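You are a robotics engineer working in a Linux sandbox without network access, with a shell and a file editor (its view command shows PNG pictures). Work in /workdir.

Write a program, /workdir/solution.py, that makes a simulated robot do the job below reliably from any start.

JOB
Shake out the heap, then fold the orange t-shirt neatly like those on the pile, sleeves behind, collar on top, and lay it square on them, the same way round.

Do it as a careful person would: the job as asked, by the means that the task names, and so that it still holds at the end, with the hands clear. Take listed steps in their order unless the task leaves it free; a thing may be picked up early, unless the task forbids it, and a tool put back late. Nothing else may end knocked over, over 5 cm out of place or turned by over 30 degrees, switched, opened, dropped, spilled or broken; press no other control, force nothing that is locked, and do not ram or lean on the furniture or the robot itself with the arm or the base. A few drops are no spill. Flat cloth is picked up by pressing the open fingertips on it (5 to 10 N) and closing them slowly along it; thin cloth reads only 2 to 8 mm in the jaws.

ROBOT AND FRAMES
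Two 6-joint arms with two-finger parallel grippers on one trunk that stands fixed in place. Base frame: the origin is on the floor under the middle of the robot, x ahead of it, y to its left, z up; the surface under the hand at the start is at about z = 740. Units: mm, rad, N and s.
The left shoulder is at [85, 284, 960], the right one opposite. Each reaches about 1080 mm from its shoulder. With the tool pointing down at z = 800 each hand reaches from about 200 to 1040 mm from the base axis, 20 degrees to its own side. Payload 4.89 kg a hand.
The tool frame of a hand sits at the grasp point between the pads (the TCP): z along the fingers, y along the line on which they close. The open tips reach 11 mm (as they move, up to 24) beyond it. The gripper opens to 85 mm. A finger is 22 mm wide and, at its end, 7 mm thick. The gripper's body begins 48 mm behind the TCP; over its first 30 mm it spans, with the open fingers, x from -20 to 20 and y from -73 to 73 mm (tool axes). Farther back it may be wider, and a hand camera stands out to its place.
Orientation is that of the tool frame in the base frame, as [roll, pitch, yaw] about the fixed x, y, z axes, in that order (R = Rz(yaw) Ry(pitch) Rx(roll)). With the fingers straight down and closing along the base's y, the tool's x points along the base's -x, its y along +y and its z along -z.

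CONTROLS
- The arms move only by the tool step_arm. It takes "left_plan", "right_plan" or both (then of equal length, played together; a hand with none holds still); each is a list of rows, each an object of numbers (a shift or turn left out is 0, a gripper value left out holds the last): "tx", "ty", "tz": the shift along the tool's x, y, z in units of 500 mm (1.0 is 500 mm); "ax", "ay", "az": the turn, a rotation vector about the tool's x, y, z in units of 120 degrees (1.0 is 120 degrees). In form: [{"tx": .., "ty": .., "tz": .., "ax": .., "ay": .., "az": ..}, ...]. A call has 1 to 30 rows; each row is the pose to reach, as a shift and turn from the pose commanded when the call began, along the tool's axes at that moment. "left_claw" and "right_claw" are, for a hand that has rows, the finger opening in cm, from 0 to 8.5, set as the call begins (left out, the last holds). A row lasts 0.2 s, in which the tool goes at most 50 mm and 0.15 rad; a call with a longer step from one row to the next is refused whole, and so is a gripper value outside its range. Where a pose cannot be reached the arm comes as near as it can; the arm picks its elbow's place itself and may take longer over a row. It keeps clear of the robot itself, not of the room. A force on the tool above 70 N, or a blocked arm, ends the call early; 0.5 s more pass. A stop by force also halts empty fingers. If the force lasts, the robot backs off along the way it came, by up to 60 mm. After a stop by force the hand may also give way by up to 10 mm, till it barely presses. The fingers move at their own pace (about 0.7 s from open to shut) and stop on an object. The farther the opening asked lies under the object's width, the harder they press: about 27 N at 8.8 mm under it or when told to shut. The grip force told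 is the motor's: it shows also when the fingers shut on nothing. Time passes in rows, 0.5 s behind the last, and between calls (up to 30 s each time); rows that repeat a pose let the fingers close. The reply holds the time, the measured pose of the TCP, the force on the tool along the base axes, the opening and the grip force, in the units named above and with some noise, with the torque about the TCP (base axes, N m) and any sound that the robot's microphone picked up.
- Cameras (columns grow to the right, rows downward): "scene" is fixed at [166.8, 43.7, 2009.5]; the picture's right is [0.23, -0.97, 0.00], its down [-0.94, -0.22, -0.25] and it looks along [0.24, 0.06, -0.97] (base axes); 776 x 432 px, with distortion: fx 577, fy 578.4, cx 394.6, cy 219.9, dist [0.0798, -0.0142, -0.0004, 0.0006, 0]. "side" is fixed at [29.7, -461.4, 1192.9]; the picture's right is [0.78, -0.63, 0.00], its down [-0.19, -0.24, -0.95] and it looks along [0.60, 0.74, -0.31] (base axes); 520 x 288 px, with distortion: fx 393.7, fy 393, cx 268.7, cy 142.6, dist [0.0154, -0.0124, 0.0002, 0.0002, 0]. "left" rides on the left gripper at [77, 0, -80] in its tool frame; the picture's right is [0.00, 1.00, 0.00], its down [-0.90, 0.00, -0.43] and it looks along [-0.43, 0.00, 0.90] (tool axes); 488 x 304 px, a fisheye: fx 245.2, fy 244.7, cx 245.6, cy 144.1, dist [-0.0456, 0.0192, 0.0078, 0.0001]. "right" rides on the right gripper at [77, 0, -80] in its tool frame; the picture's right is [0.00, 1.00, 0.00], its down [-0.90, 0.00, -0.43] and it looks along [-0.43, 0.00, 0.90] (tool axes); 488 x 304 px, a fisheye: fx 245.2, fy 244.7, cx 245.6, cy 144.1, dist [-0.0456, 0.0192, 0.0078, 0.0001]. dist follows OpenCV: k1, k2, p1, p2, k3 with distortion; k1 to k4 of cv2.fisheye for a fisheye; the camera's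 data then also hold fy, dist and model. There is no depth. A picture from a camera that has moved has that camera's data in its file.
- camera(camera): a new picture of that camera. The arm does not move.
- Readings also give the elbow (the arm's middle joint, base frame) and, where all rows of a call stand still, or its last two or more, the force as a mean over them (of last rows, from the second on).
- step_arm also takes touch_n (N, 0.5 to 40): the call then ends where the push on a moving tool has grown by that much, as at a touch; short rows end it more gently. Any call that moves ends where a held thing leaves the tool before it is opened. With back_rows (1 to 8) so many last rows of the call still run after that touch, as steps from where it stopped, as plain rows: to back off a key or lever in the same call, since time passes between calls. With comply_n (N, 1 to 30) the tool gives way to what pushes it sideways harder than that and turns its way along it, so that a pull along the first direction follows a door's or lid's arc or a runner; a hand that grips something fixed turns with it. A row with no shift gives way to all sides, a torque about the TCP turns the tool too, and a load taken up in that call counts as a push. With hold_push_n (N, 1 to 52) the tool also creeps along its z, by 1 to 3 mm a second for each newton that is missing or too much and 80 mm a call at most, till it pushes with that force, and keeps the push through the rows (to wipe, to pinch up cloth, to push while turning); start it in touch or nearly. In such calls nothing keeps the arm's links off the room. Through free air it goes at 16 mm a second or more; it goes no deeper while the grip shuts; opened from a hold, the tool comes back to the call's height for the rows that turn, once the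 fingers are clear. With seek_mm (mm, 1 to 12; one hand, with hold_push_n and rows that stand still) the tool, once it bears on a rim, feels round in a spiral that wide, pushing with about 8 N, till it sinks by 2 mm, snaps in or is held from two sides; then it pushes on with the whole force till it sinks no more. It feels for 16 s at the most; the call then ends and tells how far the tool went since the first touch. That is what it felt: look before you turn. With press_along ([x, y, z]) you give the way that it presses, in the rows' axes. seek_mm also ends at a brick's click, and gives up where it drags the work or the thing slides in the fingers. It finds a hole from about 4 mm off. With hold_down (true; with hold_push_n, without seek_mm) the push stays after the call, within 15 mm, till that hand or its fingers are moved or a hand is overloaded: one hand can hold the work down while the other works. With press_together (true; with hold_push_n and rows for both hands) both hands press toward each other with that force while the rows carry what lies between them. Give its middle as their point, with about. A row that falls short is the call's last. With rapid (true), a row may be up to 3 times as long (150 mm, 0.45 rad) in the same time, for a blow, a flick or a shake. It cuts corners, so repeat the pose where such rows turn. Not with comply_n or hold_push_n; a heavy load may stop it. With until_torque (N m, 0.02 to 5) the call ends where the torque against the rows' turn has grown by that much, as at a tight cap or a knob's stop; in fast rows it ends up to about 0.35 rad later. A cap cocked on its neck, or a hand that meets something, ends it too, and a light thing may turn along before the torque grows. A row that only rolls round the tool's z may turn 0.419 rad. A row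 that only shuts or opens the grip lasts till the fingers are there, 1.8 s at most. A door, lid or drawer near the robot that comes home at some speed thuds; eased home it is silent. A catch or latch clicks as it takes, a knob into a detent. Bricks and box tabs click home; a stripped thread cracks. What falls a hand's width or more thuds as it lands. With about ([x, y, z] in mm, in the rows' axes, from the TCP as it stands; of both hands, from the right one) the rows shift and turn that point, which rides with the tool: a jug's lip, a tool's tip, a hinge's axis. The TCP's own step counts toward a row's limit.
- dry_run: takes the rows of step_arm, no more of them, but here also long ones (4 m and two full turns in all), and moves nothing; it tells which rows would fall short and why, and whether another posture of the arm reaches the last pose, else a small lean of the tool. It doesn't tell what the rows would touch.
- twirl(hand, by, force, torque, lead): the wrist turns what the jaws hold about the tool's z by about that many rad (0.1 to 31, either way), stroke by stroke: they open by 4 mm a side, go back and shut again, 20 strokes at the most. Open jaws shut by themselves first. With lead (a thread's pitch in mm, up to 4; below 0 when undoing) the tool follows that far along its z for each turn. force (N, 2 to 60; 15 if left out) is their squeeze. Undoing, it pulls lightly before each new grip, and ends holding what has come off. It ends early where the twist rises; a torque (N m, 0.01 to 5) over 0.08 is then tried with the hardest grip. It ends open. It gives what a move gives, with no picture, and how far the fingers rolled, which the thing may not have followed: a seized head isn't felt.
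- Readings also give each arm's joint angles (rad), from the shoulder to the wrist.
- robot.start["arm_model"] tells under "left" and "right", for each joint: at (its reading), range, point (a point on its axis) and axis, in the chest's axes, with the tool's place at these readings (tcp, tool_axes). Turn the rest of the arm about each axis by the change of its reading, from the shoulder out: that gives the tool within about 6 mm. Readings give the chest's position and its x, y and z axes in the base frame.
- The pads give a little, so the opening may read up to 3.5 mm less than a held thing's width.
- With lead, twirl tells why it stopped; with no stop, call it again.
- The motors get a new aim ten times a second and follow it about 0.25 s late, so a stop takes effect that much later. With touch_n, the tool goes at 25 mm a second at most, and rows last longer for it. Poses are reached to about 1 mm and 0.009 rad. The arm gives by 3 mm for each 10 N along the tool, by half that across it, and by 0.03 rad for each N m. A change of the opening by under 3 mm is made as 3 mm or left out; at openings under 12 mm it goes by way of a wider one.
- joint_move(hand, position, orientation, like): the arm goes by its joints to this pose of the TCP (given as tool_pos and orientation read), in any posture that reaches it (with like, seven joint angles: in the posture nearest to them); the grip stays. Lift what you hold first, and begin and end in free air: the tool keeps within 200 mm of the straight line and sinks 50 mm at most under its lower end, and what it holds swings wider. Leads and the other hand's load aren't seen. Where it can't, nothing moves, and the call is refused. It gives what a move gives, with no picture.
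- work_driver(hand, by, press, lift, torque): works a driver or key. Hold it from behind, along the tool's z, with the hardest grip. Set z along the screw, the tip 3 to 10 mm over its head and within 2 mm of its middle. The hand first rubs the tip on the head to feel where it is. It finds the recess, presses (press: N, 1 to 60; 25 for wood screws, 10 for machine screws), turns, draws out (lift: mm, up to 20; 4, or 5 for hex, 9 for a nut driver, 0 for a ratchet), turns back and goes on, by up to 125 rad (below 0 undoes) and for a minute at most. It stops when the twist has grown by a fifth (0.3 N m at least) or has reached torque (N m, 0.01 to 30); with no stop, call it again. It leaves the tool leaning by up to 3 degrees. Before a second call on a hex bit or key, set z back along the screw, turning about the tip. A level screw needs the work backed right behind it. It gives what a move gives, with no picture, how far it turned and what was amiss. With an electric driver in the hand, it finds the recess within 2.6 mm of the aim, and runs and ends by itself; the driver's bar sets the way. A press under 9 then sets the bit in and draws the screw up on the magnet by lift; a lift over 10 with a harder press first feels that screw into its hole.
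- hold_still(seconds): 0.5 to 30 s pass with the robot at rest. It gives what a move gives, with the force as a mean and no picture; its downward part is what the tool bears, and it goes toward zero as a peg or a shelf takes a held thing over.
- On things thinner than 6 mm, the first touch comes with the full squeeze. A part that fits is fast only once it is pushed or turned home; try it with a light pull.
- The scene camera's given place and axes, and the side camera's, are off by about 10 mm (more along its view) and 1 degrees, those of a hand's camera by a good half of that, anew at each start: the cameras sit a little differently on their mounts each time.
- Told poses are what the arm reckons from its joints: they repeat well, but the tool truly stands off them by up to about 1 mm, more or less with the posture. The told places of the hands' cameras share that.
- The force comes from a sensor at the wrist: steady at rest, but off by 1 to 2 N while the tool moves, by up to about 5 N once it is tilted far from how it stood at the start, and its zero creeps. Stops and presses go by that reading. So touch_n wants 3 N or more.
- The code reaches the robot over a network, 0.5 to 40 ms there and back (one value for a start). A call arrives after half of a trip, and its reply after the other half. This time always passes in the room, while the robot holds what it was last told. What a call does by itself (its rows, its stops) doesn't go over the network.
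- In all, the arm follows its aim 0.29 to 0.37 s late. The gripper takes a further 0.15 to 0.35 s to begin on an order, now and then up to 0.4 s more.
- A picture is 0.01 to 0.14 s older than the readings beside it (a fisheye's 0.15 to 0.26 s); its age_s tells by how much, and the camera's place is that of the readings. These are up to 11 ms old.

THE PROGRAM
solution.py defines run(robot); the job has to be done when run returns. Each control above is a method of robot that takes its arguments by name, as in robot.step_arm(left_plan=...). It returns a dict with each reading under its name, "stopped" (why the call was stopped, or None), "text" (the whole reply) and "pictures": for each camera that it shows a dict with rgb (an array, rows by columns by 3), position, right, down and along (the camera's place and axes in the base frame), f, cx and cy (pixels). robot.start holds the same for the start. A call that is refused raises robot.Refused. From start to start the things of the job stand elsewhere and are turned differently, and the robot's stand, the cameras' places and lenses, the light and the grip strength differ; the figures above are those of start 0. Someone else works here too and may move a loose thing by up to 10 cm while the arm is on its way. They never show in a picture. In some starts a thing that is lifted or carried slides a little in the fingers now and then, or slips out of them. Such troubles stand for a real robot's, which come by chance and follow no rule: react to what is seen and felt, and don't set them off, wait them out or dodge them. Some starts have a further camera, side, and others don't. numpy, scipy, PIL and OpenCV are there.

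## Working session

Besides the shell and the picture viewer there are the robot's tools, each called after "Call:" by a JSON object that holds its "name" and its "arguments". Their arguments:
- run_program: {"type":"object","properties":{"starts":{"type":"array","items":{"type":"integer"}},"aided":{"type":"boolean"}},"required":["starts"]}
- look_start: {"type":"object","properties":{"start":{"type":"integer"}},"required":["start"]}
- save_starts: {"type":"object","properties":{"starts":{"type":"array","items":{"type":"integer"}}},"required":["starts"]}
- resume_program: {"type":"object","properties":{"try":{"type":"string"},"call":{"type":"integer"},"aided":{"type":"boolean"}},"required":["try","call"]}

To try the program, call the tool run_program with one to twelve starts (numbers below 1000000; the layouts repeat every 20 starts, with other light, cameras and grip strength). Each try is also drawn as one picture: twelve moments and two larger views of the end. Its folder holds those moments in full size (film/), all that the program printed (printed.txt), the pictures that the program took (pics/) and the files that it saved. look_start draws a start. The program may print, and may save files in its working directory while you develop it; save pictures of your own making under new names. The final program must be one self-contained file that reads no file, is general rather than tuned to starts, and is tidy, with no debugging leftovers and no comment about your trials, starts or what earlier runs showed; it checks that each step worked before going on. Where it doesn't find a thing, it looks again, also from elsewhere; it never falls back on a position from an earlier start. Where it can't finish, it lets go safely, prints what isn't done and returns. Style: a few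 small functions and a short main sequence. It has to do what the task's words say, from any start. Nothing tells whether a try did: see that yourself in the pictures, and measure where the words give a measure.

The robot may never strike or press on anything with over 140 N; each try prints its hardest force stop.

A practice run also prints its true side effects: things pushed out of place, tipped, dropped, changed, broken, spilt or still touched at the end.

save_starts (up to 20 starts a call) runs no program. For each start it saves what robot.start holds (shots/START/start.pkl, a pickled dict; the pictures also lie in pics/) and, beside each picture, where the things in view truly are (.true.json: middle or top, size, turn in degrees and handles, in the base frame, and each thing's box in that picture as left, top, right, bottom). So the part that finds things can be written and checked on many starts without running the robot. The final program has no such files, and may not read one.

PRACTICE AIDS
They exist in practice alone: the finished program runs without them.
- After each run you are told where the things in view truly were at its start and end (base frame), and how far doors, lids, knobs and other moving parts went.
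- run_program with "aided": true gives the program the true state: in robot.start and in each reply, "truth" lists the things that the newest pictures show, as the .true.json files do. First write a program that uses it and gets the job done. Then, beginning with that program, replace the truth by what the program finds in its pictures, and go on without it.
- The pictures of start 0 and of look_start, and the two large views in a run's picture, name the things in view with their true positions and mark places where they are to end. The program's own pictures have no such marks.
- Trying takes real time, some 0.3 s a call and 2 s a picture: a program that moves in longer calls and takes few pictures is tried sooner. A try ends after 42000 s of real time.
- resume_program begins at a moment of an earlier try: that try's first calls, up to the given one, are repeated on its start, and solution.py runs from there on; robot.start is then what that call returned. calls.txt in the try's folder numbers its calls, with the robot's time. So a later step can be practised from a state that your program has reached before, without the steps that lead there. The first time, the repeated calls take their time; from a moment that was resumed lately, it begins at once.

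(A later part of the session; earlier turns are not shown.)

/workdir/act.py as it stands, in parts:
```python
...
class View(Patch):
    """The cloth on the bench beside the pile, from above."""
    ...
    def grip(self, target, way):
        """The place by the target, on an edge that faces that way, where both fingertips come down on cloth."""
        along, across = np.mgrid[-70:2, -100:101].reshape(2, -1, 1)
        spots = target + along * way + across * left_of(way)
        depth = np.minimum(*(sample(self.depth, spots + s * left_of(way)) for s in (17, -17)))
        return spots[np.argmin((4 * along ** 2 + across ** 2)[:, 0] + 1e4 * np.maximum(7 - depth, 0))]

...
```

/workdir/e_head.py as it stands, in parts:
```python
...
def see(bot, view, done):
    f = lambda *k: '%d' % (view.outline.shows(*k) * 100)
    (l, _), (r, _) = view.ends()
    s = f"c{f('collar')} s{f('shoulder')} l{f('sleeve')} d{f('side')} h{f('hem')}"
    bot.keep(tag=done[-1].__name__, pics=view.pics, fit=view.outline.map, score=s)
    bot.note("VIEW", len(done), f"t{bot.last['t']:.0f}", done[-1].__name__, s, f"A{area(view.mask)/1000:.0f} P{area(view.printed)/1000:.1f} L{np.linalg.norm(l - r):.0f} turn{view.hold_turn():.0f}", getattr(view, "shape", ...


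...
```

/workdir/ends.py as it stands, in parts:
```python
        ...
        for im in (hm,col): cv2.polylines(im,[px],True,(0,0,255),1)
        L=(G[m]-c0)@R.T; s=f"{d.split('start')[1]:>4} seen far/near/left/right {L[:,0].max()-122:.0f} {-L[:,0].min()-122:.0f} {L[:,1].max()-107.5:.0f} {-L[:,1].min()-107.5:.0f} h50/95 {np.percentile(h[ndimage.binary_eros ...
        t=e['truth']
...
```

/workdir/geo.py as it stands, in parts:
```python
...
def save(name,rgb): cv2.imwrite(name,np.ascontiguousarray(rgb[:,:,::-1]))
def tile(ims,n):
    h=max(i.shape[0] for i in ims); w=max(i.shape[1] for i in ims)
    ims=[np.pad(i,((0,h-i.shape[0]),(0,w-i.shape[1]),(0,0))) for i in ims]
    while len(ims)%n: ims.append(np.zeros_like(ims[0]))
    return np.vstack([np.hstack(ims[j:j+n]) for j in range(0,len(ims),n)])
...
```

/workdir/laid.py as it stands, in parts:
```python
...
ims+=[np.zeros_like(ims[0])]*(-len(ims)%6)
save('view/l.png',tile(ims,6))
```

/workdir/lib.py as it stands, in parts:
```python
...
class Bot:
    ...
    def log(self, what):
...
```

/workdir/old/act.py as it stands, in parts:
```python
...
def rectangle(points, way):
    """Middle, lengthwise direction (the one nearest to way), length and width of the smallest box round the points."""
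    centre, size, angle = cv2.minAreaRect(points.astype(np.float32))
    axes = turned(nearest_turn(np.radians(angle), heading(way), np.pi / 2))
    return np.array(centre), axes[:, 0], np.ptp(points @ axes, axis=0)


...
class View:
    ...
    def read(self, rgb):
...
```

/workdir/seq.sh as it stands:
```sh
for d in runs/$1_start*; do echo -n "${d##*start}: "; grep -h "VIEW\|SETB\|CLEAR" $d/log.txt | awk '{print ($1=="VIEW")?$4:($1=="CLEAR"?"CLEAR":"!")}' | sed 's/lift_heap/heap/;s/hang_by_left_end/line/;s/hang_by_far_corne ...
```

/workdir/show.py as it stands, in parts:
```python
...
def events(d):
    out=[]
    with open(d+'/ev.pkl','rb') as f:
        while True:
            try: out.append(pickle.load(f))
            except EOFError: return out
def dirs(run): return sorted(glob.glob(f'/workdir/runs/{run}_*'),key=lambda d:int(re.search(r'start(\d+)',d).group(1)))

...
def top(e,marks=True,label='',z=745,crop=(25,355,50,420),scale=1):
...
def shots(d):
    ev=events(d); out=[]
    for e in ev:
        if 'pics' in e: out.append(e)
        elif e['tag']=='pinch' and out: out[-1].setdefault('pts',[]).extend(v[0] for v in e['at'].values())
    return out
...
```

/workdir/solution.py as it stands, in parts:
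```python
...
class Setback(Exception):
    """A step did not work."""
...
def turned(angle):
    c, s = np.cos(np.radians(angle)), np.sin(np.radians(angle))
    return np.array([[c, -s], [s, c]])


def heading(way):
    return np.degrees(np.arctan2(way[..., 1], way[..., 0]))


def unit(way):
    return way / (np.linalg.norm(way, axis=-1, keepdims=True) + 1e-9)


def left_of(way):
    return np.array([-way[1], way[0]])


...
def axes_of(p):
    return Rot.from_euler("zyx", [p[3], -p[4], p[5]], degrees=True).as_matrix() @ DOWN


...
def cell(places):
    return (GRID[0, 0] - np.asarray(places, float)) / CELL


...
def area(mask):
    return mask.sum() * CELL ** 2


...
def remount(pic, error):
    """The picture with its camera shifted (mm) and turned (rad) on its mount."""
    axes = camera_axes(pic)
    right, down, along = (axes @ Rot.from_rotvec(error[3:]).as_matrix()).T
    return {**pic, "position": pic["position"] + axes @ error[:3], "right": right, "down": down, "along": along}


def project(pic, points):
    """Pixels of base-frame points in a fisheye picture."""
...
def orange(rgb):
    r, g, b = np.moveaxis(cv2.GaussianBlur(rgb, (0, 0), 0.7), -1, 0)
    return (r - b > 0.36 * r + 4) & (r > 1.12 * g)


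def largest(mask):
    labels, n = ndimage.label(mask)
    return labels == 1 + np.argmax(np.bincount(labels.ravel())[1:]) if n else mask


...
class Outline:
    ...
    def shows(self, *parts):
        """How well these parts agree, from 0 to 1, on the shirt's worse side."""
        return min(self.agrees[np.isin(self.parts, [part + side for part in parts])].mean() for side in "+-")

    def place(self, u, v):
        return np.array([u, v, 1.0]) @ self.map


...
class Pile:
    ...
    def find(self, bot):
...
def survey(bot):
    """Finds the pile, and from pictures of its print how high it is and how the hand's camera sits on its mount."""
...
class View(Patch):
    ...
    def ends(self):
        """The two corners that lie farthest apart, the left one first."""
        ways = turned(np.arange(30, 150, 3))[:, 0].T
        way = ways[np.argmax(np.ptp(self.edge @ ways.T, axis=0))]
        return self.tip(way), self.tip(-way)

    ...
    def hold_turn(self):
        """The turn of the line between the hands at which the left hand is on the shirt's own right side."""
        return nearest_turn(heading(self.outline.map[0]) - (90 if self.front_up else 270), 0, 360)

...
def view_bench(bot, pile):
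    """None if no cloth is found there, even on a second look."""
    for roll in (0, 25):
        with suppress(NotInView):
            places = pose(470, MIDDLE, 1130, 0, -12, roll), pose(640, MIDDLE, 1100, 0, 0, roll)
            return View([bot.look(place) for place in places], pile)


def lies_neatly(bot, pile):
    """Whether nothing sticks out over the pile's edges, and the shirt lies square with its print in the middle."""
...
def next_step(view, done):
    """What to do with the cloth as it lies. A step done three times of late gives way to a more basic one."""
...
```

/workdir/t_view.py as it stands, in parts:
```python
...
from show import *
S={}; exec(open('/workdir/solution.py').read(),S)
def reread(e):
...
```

View /workdir/runs/031_start110/film.png

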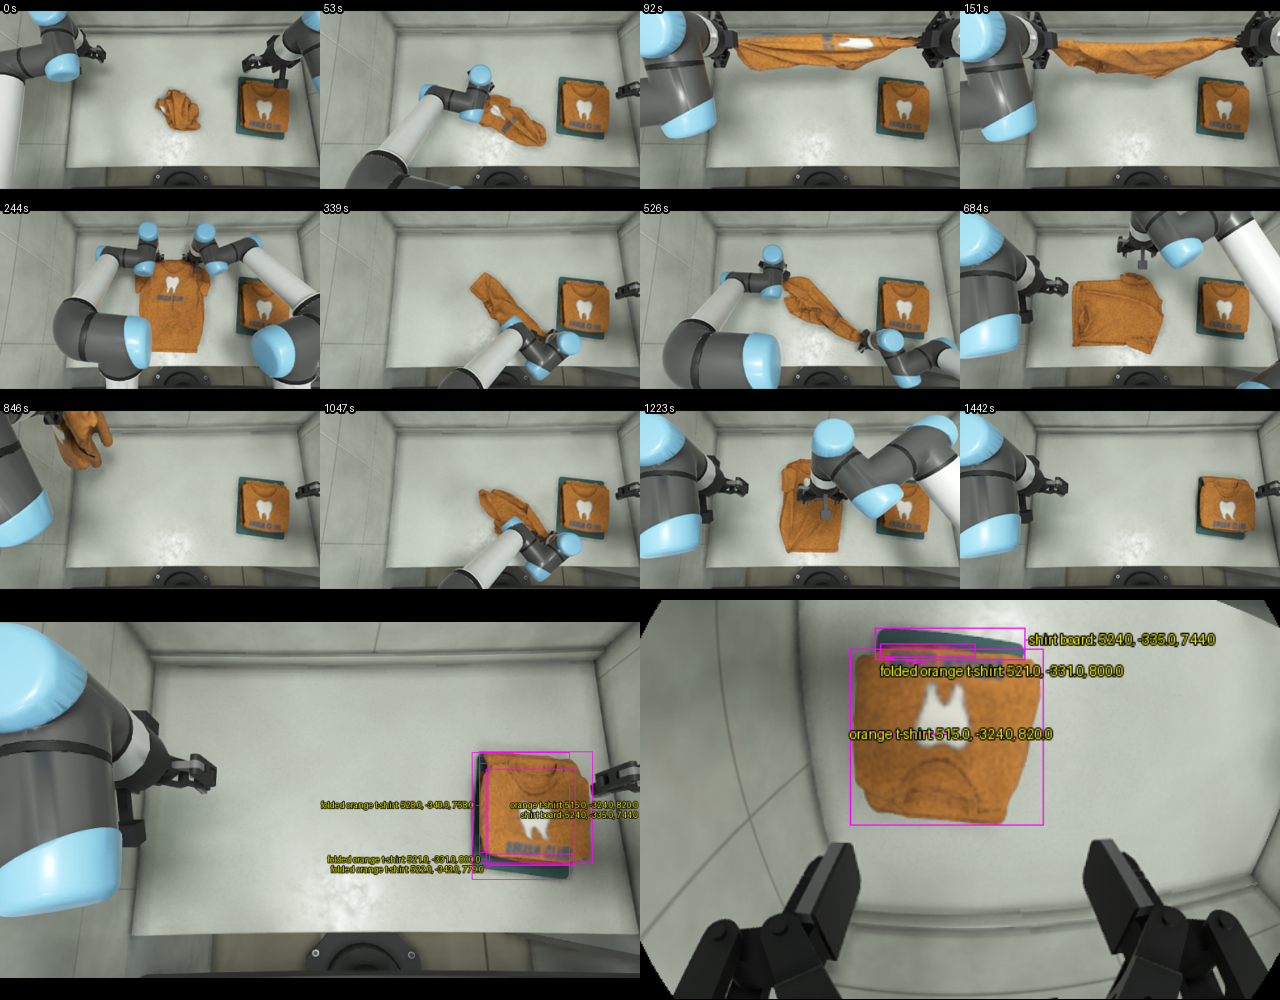

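```bash
cd /workdir && cat > recon.py <<'E'
"""recon.py RUN [starts]: rebuilds ev.pkl / log.txt of an unaided try from its pictures"""
import sys, glob, json, pickle, re, os, numpy as np
from PIL import Image
def load(f):
    p=json.load(open(f)); p['rgb']=np.array(Image.open(f[:-4]+'png').convert('RGB')); p['call']=int(os.path.basename(f).split('_')[0]); return p
for d in sorted(glob.glob(f'/workdir/runs/{sys.argv[1]}_start*')):
    if len(sys.argv)>2 and d.split('start')[1] not in sys.argv[2].split(','): continue
    S={}; exec(open(d+'/solution.py').read(),S); globals().update({k:v for k,v in S.items() if not k.startswith('__')})
    pics=sorted((load(f) for f in glob.glob(d+'/pics/*_right.json')),key=lambda p:p['call'])[1:]
    T={int(l.split()[0]):float(l.split()[1]) for l in open(d+'/calls.txt') if l.split() and l.split()[0].isdigit()}
    class B:
        mount=np.zeros(6); k=0
        def look(s,place):
            p=pics[s.k]; cam=place[:3]+axes_of(place)@[77,0,-80]
            if np.linalg.norm(cam-p['position'])>25: raise Setback('other picture')
            s.k+=1; return remount(p,s.mount)
    b=B(); ev=[]; log=[]; pile=survey(b); done=[]; own=dict(pile=(pile.centre,pile.way,pile.top,pile.size))
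    while b.k<len(pics):
        k0=b.k
        try: view=view_bench(b,pile)
        except Setback as x:
            if b.k==k0: b.k+=1
            log.append(f'SKIP {pics[k0]["call"]} {x}'); continue
        vp=[remount(p,b.mount) for p in pics[b.k-2:b.k]]; t=T.get(pics[b.k-1]['call'],0)
        if view:
            done.append(next_step(view,done)); f=lambda *k:'%d'%(view.outline.shows(*k)*100)
            sc=f"c{f('collar')} s{f('shoulder')} l{f('sleeve')} d{f('side')} h{f('hem')}"; (l,_),(r,_)=view.ends()
            nxt=pics[b.k]['call']-pics[b.k-1]['call'] if b.k<len(pics) else 0
            ev.append(dict(tag=done[-1].__name__,pics=vp,fit=view.outline.map,score=sc,truth=None,things=None,t=t,mount=b.mount,call=pics[b.k-1]['call'],calls=nxt))
            log.append(f"VIEW {len(done)} t{t:.0f} {done[-1].__name__} {sc} A{area(view.mask)/1000:.0f} P{area(view.printed)/1000:.1f} L{np.linalg.norm(l-r):.0f} turn{view.hold_turn():.0f} call{pics[b.k-1]['call']} +{nxt}")
            if done[-1].__name__.startswith('lay') and nxt<10: log.append('SETBACK no move')
            if done[-1] is fold_onto_pile:
                with suppress(Setback): pile.find(b); pile.laid_on=True
        else:
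            raw=remount(pics[b.k],b.mount); ok=pile.laid_on and lies_neatly(b,pile)
            ev.append(dict(tag='end' if b.k>=len(pics) else 'rejected',raw=[raw],pile=(pile.centre,pile.way,pile.top),size=pile.size,truth=None,things=None,t=t,mount=b.mount,call=raw['call']))
            if not ok: log.append('CLEAR'); done.append(clear_pile); pile.laid_on=False; b.k+=1
    with open(d+'/ev.pkl','wb') as f:
        for e in ev: pickle.dump(e,f)
    open(d+'/log.txt','w').write('\n'.join(log)+'\n')
E
python recon.py 031 && sh seq.sh 031; grep -h SKIP runs/031*/log.txt | head
cat > fin.py <<'E'
"""fin.py RUN [tags]: packets on the pile, true to scale; true pile places in truth_RUN.txt (start x y yaw)"""
from show import *
import os
run=sys.argv[1]; tags=sys.argv[2].split(',') if len(sys.argv)>2 else ['end']; ims=[]
TR={l.split()[0]:list(map(float,l.split()[1:])) for l in open(f'truth_{run}.txt')} if os.path.exists(f'truth_{run}.txt') else {}
for d in dirs(run):
    s=d.split('start')[1]
    for e in [e for e in events(d) if e['tag'] in tags]:
        c0,w,_=e['pile']
        if s in TR: c0=np.array(TR[s][:2]); w=turned(TR[s][2]+90)[:,0]
        a,b=np.mgrid[160:-160:-1.,150:-150:-1.]; G=c0+a[...,None]*w+b[...,None]*left_of(w); p=e['raw'][0]
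        im=cv2.remap(np.ascontiguousarray(p['rgb']),project(p,np.dstack([G,np.full(G.shape[:2],826.)])).astype(np.float32),None,cv2.INTER_CUBIC)
        m=largest(ndimage.binary_fill_holes(ndimage.binary_closing(orange(im.astype(np.float32)),iterations=4)))
        print(s,e['tag'],'far/near/left/right',[int(x) for x in (a[m].max()-122,-a[m].min()-122,b[m].max()-107.5,-b[m].min()-107.5)],'own pile off',(e['pile'][0]-c0).round())
        cv2.rectangle(im,(42,38),(258,282),(0,0,255),1); cv2.putText(im,s+' '+e['tag'],(4,14),0,.5,(255,0,255),1); ims.append(im)
save('view/l.png',tile(ims,4 if len(ims)<=12 else 5))
E
cat > truth_031.txt <<'E'
100 469 -333 -92
101 439 -333 -93
102 437 -334 -88
103 456 -334 -85
104 458 -334 -91
105 438 -334 -89
106 440 -333 -87
107 472 -333 -97
108 422 -333 -86
109 531 -332 -86
110 521 -331 -98
111 452 -332 -90
E
python fin.py 031
```

```text
100: heap line line line pair far pair SH HEM SH ! HEM SH HALF Z 
101: heap line line line line pair far pair far line pair SH ! SH HEM SH ! HEM HEM far line pair SH HEM HALF Z Z 
102: heap line pair far pair HEM SH ! HEM SH ! HEM SH ! far pair far line pair SH HEM HALF Z 
103: heap line line line pair far pair SH HEM HALF Z CLEAR heap line line pair HEM HALF far pair far pair SH ! SH ! SH ! far pair HEM HALF far pair SH HEM HALF Z 
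104: heap line line pair far pair SH HEM SH ! HEM SH HALF Z 
105: heap line line pair SH HEM SH HALF Z 
106: heap line line heap line pair SH HEM ! SH ! HEM ! SH ! HEM ! far line pair far pair SH HEM HALF Z 
107: heap line pair far pair SH HEM HALF Z 
108: heap line line pair SH ! SH ! SH ! far line pair far line pair SH HEM ! SH ! HEM ! SH ! HEM ! far pair SH HALF far pair HEM SH ! HALF far pair SH ! SH ! far line pair far pair SH HEM SH ! HALF Z Z 
109: heap line pair SH HEM HALF Z CLEAR heap line pair SH HEM HALF Z CLEAR heap line line pair SH HEM HALF far pair far pair SH HEM HALF Z CLEAR heap line pair SH HEM SH ! HEM ! SH ! HEM ! far pair SH HEM SH HEM HALF Z Z CLEAR heap line line line pair SH ! SH HEM HALF Z 
110: heap line pair far pair SH HEM SH HALF SH far line pair far line pair far pair SH ! far pair HEM SH ! HEM ! SH ! HEM ! SH ! far pair far pair far line SH far line pair SH ! SH ! far line pair SH HEM HEM SH ! HEM ! SH ! far pair SH HALF Z 
111: heap line line pair SH ! SH ! SH ! far pair HEM HEM HEM ! SH ! SH ! SH ! far line pair far line pair far line pair far line pair heap line pair far pair far line line pair SH HEM HALF far line pair far line pair far pair far line pair far pair SH ! SH ! SH ! far line pair far pair far pair SH ! SH HEM SH ! HALF Z 
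100 end far/near/left/right [7, 1, -1, 12] own pile off [-1. -1.]
101 end far/near/left/right [2, 11, 0, 7] own pile off [-2. -3.]
102 end far/near/left/right [0, 7, 2, -6] own pile off [-1.  0.]
103 end far/near/left/right [3, 5, 8, 12] own pile off [-2. -1.]
104 end far/near/left/right [4, 6, 1, 13] own pile off [-3. -1.]
105 end far/near/left/right [6, 2, -5, 11] own pile off [ 1. -4.]
106 end far/near/left/right [1, 7, 0, 11] own pile off [-1. -3.]
107 end far/near/left/right [3, 0, -7, 6] own pile off [-2. -4.]
108 end far/near/left/right [-6, 6, 0, 3] own pile off [-1. -2.]
109 end far/near/left/right [2, 2, 1, 9] own pile off [-3. -2.]
110 end far/near/left/right [7, -3, 9, 13] own pile off [-2. -4.]
111 end far/near/left/right [6, 3, 2, -7] own pile off [-0. -1.]
```

View /workdir/view/l.png

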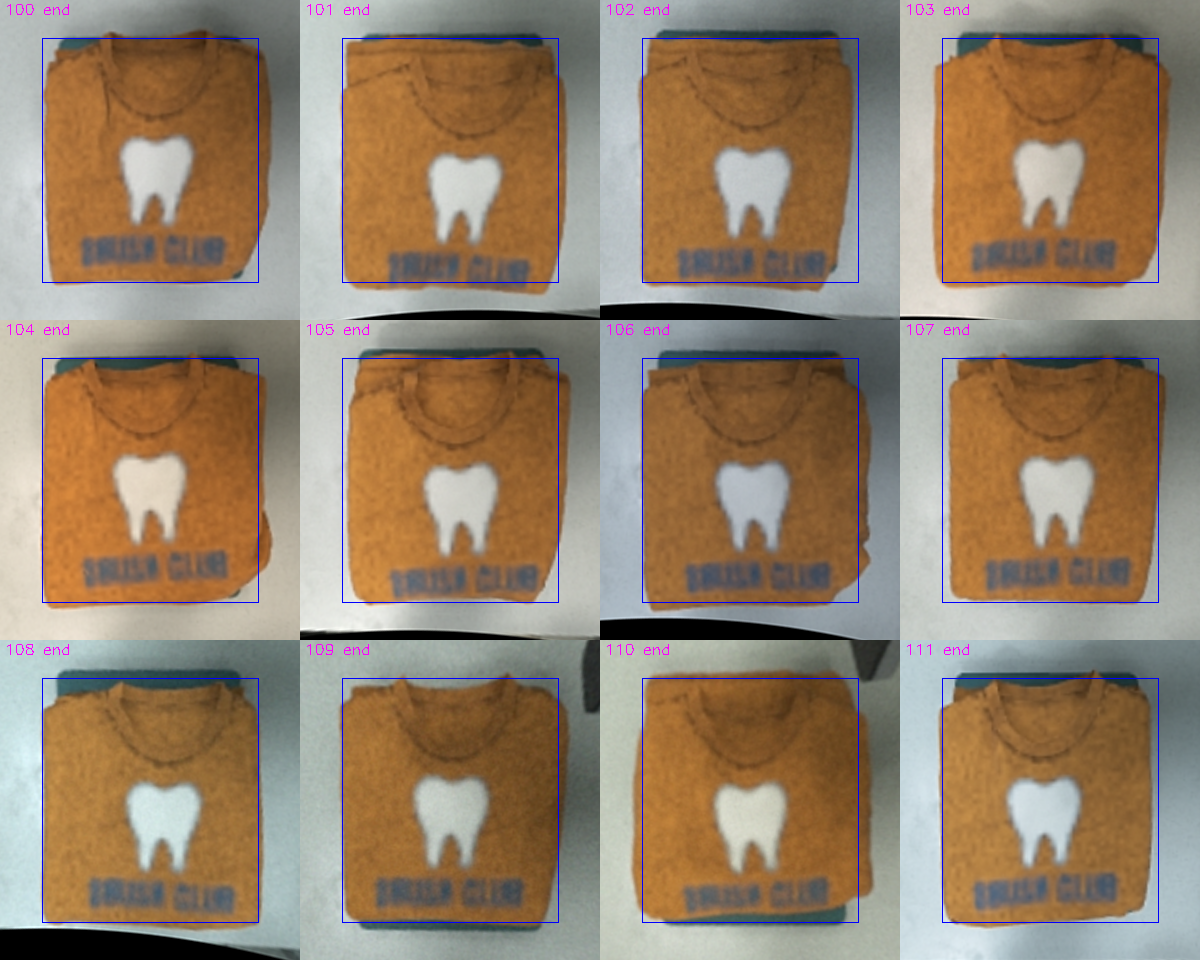

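```bash
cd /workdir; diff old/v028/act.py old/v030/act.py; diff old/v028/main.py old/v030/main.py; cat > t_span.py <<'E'
from show import *
S={}; exec(open('solution.py').read(),S); globals().update({k:v for k,v in S.items() if not k.startswith('__')})
ims=[]; rows=[]
class P(Pile):
    def __init__(s,c): s.centre=np.array([470,-333.]); s.axes=np.eye(2); s.size=np.array([330,215])
for d in dirs(sys.argv[1]):
    ev=[e for e in events(d) if 'pics' in e]; last=None
    for k,e in enumerate(ev):
        if not e['tag'].startswith('lay_by'): continue
        v=View(e['pics'],P(0)); u,vv=(125,30) if 'shoul' in e['tag'] else (145,481)
        way=unit(v.outline.map[1])*np.sign(vv-137); tg=[v.outline.place(s,vv) for s in (u,-u)]; sp=[v.grip(t,way) for t in tg]
        D=np.linalg.norm(sp[0]-sp[1]); key=(e['tag'],round(D/8),round(v.hold_turn()/5))
        if key==last: continue
        last=key; rows.append((D,e['tag'][7:10],round(v.hold_turn())))
        if D<210:
            e['pts']=sp; im=top(e,label=f"{d.split('start')[1]}.{k+1} {e['tag'][7:10]} {D:.0f} t{v.hold_turn():.0f}",scale=.75,crop=(45,355,85,405))
            O=v.outline.points@v.outline.map[:2]+v.outline.map[2]
            for p in O: 
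                q=((cell(p)-(45,85))*.75).astype(int)
                if 0<=q[0]<im.shape[0] and 0<=q[1]<im.shape[1]: im[q[0],q[1]]=(0,0,255)
            ims.append(im)
save('view/a.png',tile(ims,7)); print(sorted((round(a),b,c) for a,b,c in rows))
E
python t_span.py 031
```

```text
142a143,146
> def at_least(p, z):
>     return shifted(p, max(0, z - p[2]))
> 
> 
144c148
<     return {hand: shifted(bot.at(hand), z - bot.at(hand)[2]) for hand in hands}
---
>     return {hand: at_least(bot.at(hand), z) for hand in hands}
224c228
<                 bot.move(**{hand: [shifted(bot.at(hand), max(0, 950 - bot.at(hand)[2])), PARK[hand]]})
---
>                 bot.move(**{hand: [at_least(bot.at(hand), 950), PARK[hand]]})
337a342,345
> # Where the folded shirt is thickest, in the pile's axes: along both side folds, and most where the right one crosses the crease.
> BULGES = np.array([(-85, 80), (0, 82), (70, 82), (70, -82), (0, -82), (-15, -30), (-75, -70), (-85, -50), (-80, -85), (-90, -68)])
> 
> 
376c384
<     pat(bot, pile.centre + np.array([(-85, 80), (0, 82), (70, 82), (70, -82), (0, -82), (-75, -70)]) @ pile.axes.T, pile.top, heading(pile.way) + 90, -20)
---
>     pat(bot, pile.centre + BULGES @ pile.axes.T, pile.top, heading(pile.way) + 90, -20)
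382,385c390,396
<         bot.move(step=60, claw=40, right=[shifted(bot.at("right"), max(0, level + 90 - bot.at("right")[2])), pose(*spot, level + 90, yaw, 0, roll), pose(*spot, level + 48, yaw, 0, roll)])
<         bot.move(step=20, touch_n=7, right=pose(*spot, level + 18, yaw, 0, roll))
<         bot.hold(["right"], 1)
<     bot.move(right=shifted(bot.at("right"), 150))
---
>         above, near, below = (pose(*spot, level + z, yaw, 0, roll) for z in (90, 48, 18))
>         with suppress(Setback):
>             bot.move(step=60, claw=40, right=[at_least(bot.at("right"), level + 90), above, near])
>             bot.move(step=20, touch_n=7, right=below)
>             bot.hold(["right"])
>     with suppress(Setback):
>         bot.move(right=shifted(bot.at("right"), 150))
[(162, 'sho', 2), (164, 'sho', 2), (164, 'sho', 11), (171, 'sho', 9), (181, 'sho', 2), (183, 'hem', 96), (186, 'sho', -40), (188, 'hem', 93), (189, 'hem', 93), (190, 'hem', 93), (190, 'sho', -4), (192, 'hem', 94), (193, 'sho', -40), (195, 'hem', 2), (195, 'hem', 93), (195, 'sho', 1), (197, 'hem', 1), (197, 'hem', 2), (197, 'hem', 12), (197, 'sho', 0), (199, 'sho', -55), (199, 'sho', 1), (200, 'sho', 1), (200, 'sho', 93), (200, 'sho', 159), (201, 'sho', -40), (202, 'sho', 2), (202, 'sho', 92), (202, 'sho', 93), (202, 'sho', 94), (203, 'sho', 1), (203, 'sho', 2), (203, 'sho', 93), (204, 'sho', -49), (204, 'sho', 51), (204, 'sho', 57), (205, 'sho', 95), (205, 'sho', 139), (205, 'sho', 159), (206, 'sho', 0), (207, 'sho', -40), (208, 'sho', 38), (208, 'sho', 93), (209, 'sho', 0), (209, 'sho', 56), (210, 'sho', -45), (210, 'sho', -44), (210, 'sho', -3), (211, 'sho', 3), (211, 'sho', 49), (212, 'sho', -128), (212, 'sho', -43), (212, 'sho', 36), (212, 'sho', 134), (212, 'sho', 134), (213, 'sho', 2), (214, 'sho',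 -40), (214, 'sho', -38), (214, 'sho', -1), (214, 'sho', 51), (214, 'sho', 136), (215, 'hem', 0), (215, 'sho', -20), (216, 'hem', 87), (216, 'sho', -144), (216, 'sho', -47), (216, 'sho', 133), (216, 'sho', 138), (217, 'hem', -2), (217, 'sho', -142), (217, 'sho', -129), (218, 'sho', -137), (218, 'sho', -38), (219, 'hem', 2), (219, 'sho', -142), (220, 'sho', -42), (221, 'hem', 0), (223, 'sho', 132), (224, 'sho', -1), (224, 'sho', 40), (225, 'hem', 85), (225, 'sho', -150), (225, 'sho', -51), (228, 'hem', 0), (228, 'hem', 60), (230, 'hem', 90), (231, 'hem', 57), (233, 'hem', 2), (236, 'sho', -1), (237, 'hem', 1), (238, 'hem', 1), (242, 'hem', 92), (244, 'hem', 86), (246, 'hem', 86), (250, 'hem', 0), (250, 'hem', 92), (251, 'hem', 80), (252, 'hem', -60), (252, 'hem', 93), (255, 'hem', 3), (256, 'hem', 1), (257, 'hem', 0), (258, 'hem', 84), (259, 'hem', 1), (261, 'hem', -1), (261, 'hem', 89), (261, 'hem', 89), (262, 'hem', 1), (264, 'hem', -1), (270, 'hem', -2), (271, 'hem', -1), (272, 'hem', 72), (273, 'hem', 87), (274, 'hem', -117), (274, 'hem', 1), (288, 'hem', -1), (296, 'hem', -3)]
```

View /workdir/view/a.png

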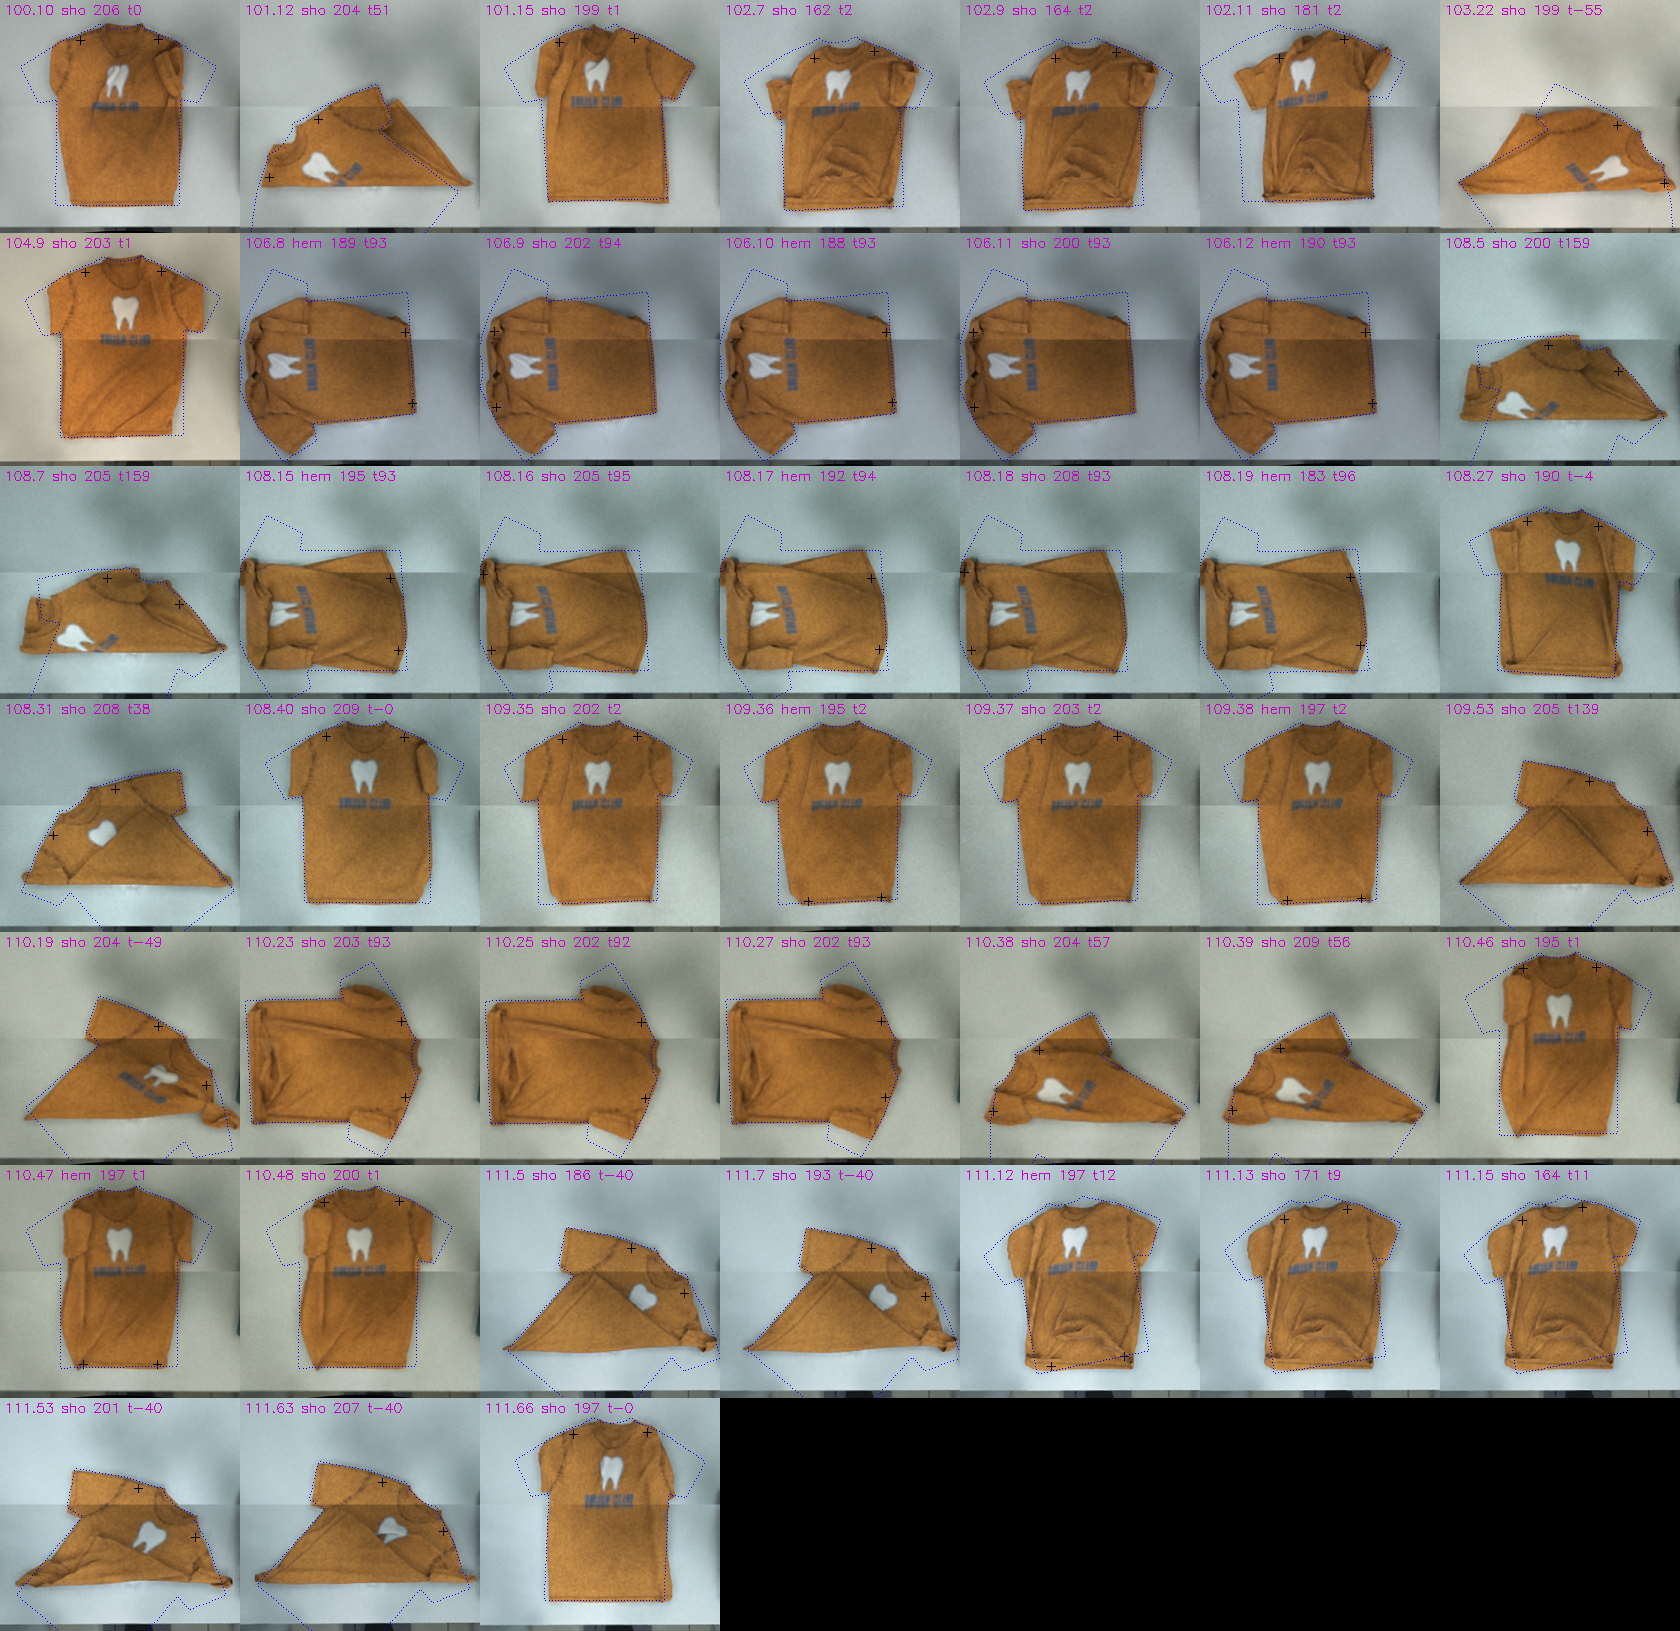

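```bash
cd /workdir && grep -n -B3 -A2 "too little of the edge" runs/028_start32/solution.py | cut -c1-200; grep -h "SHORT" runs/02[678]_start*/log.txt | cut -c1-420; python - <<'E'
from show import *
R=[]
for run in ('026','027','028'):
  for d in dirs(run):
    ev=events(d); L=[l for l in open(d+'/log.txt') if l.startswith(('VIEW','SETB'))]
    views=[(l,(L[i+1] if i+1<len(L) and L[i+1].startswith('SETB') else '')) for i,l in enumerate(L) if l.startswith('VIEW')]
    for e,(l,sb) in zip(shots(d),views):
        if e['tag'].startswith('lay_by') and len(e.get('pts',[]))>=2:
            a,b=e['pts'][:2]; R.append((round(np.linalg.norm(a-b)),round(heading(a-b)-90),e['tag'][7:10],run+'_'+d.split('start')[1],sb[8:40].strip()))
R.sort()
for r in R:
    if r[0]<205 or r[4]: print(r)
print(len(R))
E
```

```text
629-    way = unit(outline.map[1]) * np.sign(v - EMBLEM[1])
630-    left, right = sorted((view.grip(outline.place(s, v), way) for s in (u, -u)), key=lambda spot: -spot @ turned(turn)[:, 1])
631-    if np.linalg.norm(left - right) < 180:
632:        raise Setback("too little of the edge shows")
633-    pinch(bot, 28, left=pose(*left, PINCH, turn), right=pose(*right, PINCH, turn))
634-    span = apart(bot)
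SHORT [[600.0, 320.0, 1250.0, -90.0, 25.0, 0.0], [600.0, -140.0, 1250.0, 90.0, 25.0, 0.0]] t_grip_width: 4.8 right_finger_force: 11.2 right_joint angles: [0.414, -0.061, 0.0, 1.969, 2.056, 1.635, -0.801] right_elbow: [33.0, -424.1, 1384.2] left joints allow a turn about the tool's z of: [1.047, -5.061] right joints allow a turn about the tool's z of: [3.84, -2.269] chest position: [-0.2, -0.0, 959.8] chest axes: [[1.
SHORT [[576.0, 389.0, 812.0, 85.0, 0.0, 0.0]] t_wrist_torque: [0.01, -0.01, 0.0] right_grip_width: 28.5 right_finger_force: 0.0 right_joint angles: [0.827, 1.379, 0.0, 0.031, 1.415, 1.571, -0.654] right_elbow: [337.0, -107.9, 1041.0] right hand out of reach, approached as far as the arm can: row 10 (row 10: joint 3 at its end (1 is at the shoulder); short by 53.0 mm and 0.0 rad) right joints allow a turn about the to
SHORT [[480.0, -300.0, 1150.0, 0.0, 0.0, 0.0]] rque: [0.01, 0.09, 0.0] right_grip_width: 40.3 right_finger_force: 0.0 right_joint angles: [0.826, 1.349, 0.0, 0.04, 1.401, 1.566, -0.658] right_elbow: [336.1, -111.0, 1054.1] right hand out of reach, approached as far as the arm can: row 1 (row 1: joint 3 at its end (1 is at the shoulder); short by 67.0 mm and 0.0 rad) right joints allow a turn about the tool's z of: [3
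SHORT [[571.0, 391.0, 812.0, 86.0, 0.0, 0.0]] _wrist_torque: [0.06, -0.07, 0.01] right_grip_width: 28.1 right_finger_force: 0.1 right_joint angles: [0.838, 1.375, 0.0, 0.042, 1.424, 1.573, -0.672] right_elbow: [334.0, -106.0, 1042.0] right hand out of reach, approached as far as the arm can: row 10 (row 10: joint 3 at its end (1 is at the shoulder); short by 50.0 mm and 0.0 rad) right joints allow a turn about the to
SHORT [[480.0, -300.0, 1150.0, 0.0, 0.0, 0.0]] ht_wrist_torque: [0.0, -0.03, -0.01] right_grip_width: 39.9 right_finger_force: 0.1 right_joint angles: [0.834, 1.347, 0.0, 0.045, 1.405, 1.569, -0.674] right_elbow: [333.1, -107.9, 1054.1] right hand out of reach, approached as far as the arm can: row 1 (row 1: joint 3 at its end (1 is at the shoulder); short by 67.0 mm and 0.0 rad) right joints allow a turn about the t
SHORT [[551.0, 35.0, 812.0, 92.0, 0.0, 0.0]] _wrist_torque: [0.0, 0.03, -0.01] right_grip_width: 28.5 right_finger_force: 0.0 right_joint angles: [0.545, 0.578, 0.0, 1.593, 2.168, 1.573, -1.059] right_elbow: [255.1, -294.1, 1315.9] right hand out of reach, approached as far as the arm can: row 9 (row 9: the arm would meet the other arm; short by 40.0 mm and 0.0 rad) right joints allow a turn about the tool's z of: [4
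SHORT [[480.0, 360.0, 1200.0, 0.0, 0.0, 0.0]] rm; short by 69.0 mm and 0.0 rad) right_tool_pos: [550.5, 33.6, 852.7] right_orientation: [3.14, -0.002, -1.537] right_ft_force: [0.5, -0.5, 1.0] right_wrist_torque: [0.09, 0.06, 0.01] right_grip_width: 28.5 right_finger_force: 0.2 right_joint angles: [0.545, 0.576, 0.0, 1.593, 2.168, 1.573, -1.059] right_elbow: [255.1, -294.1, 1315.9] left joints allow a turn about the t
SHORT [[549.0, 35.0, 812.0, 92.0, 0.0, 0.0]] st_torque: [0.05, 0.12, 0.01] right_grip_width: 28.1 right_finger_force: 0.1 right_joint angles: [0.531, 0.55, 0.0, 1.63, 2.178, 1.578, -1.082] right_elbow: [248.1, -302.0, 1322.1] right hand out of reach, approached as far as the arm can: row 8 (row 8: the arm would meet the other arm; short by 16.0 mm and 0.0 rad) right joints allow a turn about the tool's z of: [4.014, 
SHORT [[480.0, 360.0, 1200.0, 0.0, 0.0, 0.0]] ; short by 68.0 mm and 0.0 rad) right_tool_pos: [547.8, 19.4, 856.3] right_orientation: [-3.138, -0.002, -1.532] right_ft_force: [1.0, -0.1, 0.7] right_wrist_torque: [0.03, 0.13, -0.01] right_grip_width: 28.1 right_finger_force: 0.1 right_joint angles: [0.529, 0.548, 0.0, 1.634, 2.183, 1.573, -1.08] right_elbow: [247.0, -301.9, 1322.9] left joints allow a turn about the t
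SHORT [[504.0, -255.0, 849.0, 91.0, 0.0, -20.0]] : [-1.3, 0.0, 0.2] right_wrist_torque: [0.01, -0.2, 0.08] right_grip_width: 39.9 right_finger_force: 0.1 right_joint angles: [0.243, 0.199, 0.0, 2.065, 2.164, 1.906, -1.325] right_elbow: [140.0, -392.9, 1376.8] right joints allow a turn about the tool's z of: [4.363, -1.745] chest position: [-0.1, -0.3, 960.0] chest axes: [[1.0, -0.0001, 0.0002], [0.0001, 1.0, 0.0001],Traceback (most recent call last):
  File "<stdin>", line 5, in <module>
  File "/workdir/show.py", line 5, in events
    with open(d+'/ev.pkl','rb') as f:
         ~~~~^^^^^^^^^^^^^^^^^^
FileNotFoundError: [Errno 2] No such file or directory: '/workdir/runs/028_start37/ev.pkl'
```

```bash
cd /workdir && python fin.py 031 rejected; for r in 027 028; do sh seq.sh $r; done
```

```text
103 rejected far/near/left/right [2, 2, 9, 19] own pile off [-2. -2.]
109 rejected far/near/left/right [12, -3, 1, 4] own pile off [-4. -3.]
109 rejected far/near/left/right [11, 0, -2, 4] own pile off [-5. -3.]
109 rejected far/near/left/right [3, -1, -3, 20] own pile off [-4. -4.]
109 rejected far/near/left/right [-1, -6, 4, 23] own pile off [-3. -3.]
20: heap line line pair SH HALF Z 
21: heap line line line pair SH HALF Z 
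22: heap line pair SH HEM HALF Z 
23: heap line line pair SH HEM ! SH ! HEM ! SH ! HEM ! far pair SH HALF Z 
24: heap line line line ! line pair SH HEM HALF Z CLEAR heap line pair SH HEM SH HEM HALF Z 
25: heap line pair far pair far line pair SH far pair far pair far pair ! far line pair SH far pair SH HEM SH HEM HEM HALF Z 
26: heap line line pair far line line pair far line pair SH far ! line pair far pair SH HEM HALF Z 
27: heap line pair SH far pair SH HEM HALF Z 
28: heap line line pair SH HEM SH HALF Z 
29: heap line pair SH far pair far pair SH HEM HALF Z CLEAR heap line pair SH HEM HALF Z 
30: heap line pair SH HALF Z 
31: heap line pair far pair far line line pair far pair SH HEM SH HALF Z 
32: heap line line line line pair SH HEM SH HEM HALF Z 
33: heap line pair SH HEM HALF Z 
34: heap line pair SH HEM SH HEM SH HALF Z 
35: heap line line pair far pair far line line line line line pair HEM HEM SH HEM HALF Z ! Z CLEAR heap line pair far pair SH HEM HALF Z 
36: heap line pair far line pair SH HEM HALF Z 
37: heap line line pair SH HEM SH HEM HALF Z ! Z CLEAR heap line line pair far line line pair SH HEM ! SH ! HEM ! SH ! HEM ! far pair far pair far line line pair far pair far pair SH HEM HALF Z 
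38: heap line line pair SH HEM SH HEM SH HALF Z 
39: heap line line line pair SH HEM SH HALF SH far line line pair SH HEM HALF Z 
40: heap line line pair SH HEM SH HEM SH HEM HALF Z 
41: heap line line line pair SH HEM HALF Z 
42: heap line pair SH HEM SH HEM HALF Z ! 
43: heap line pair SH HEM HALF Z 
```

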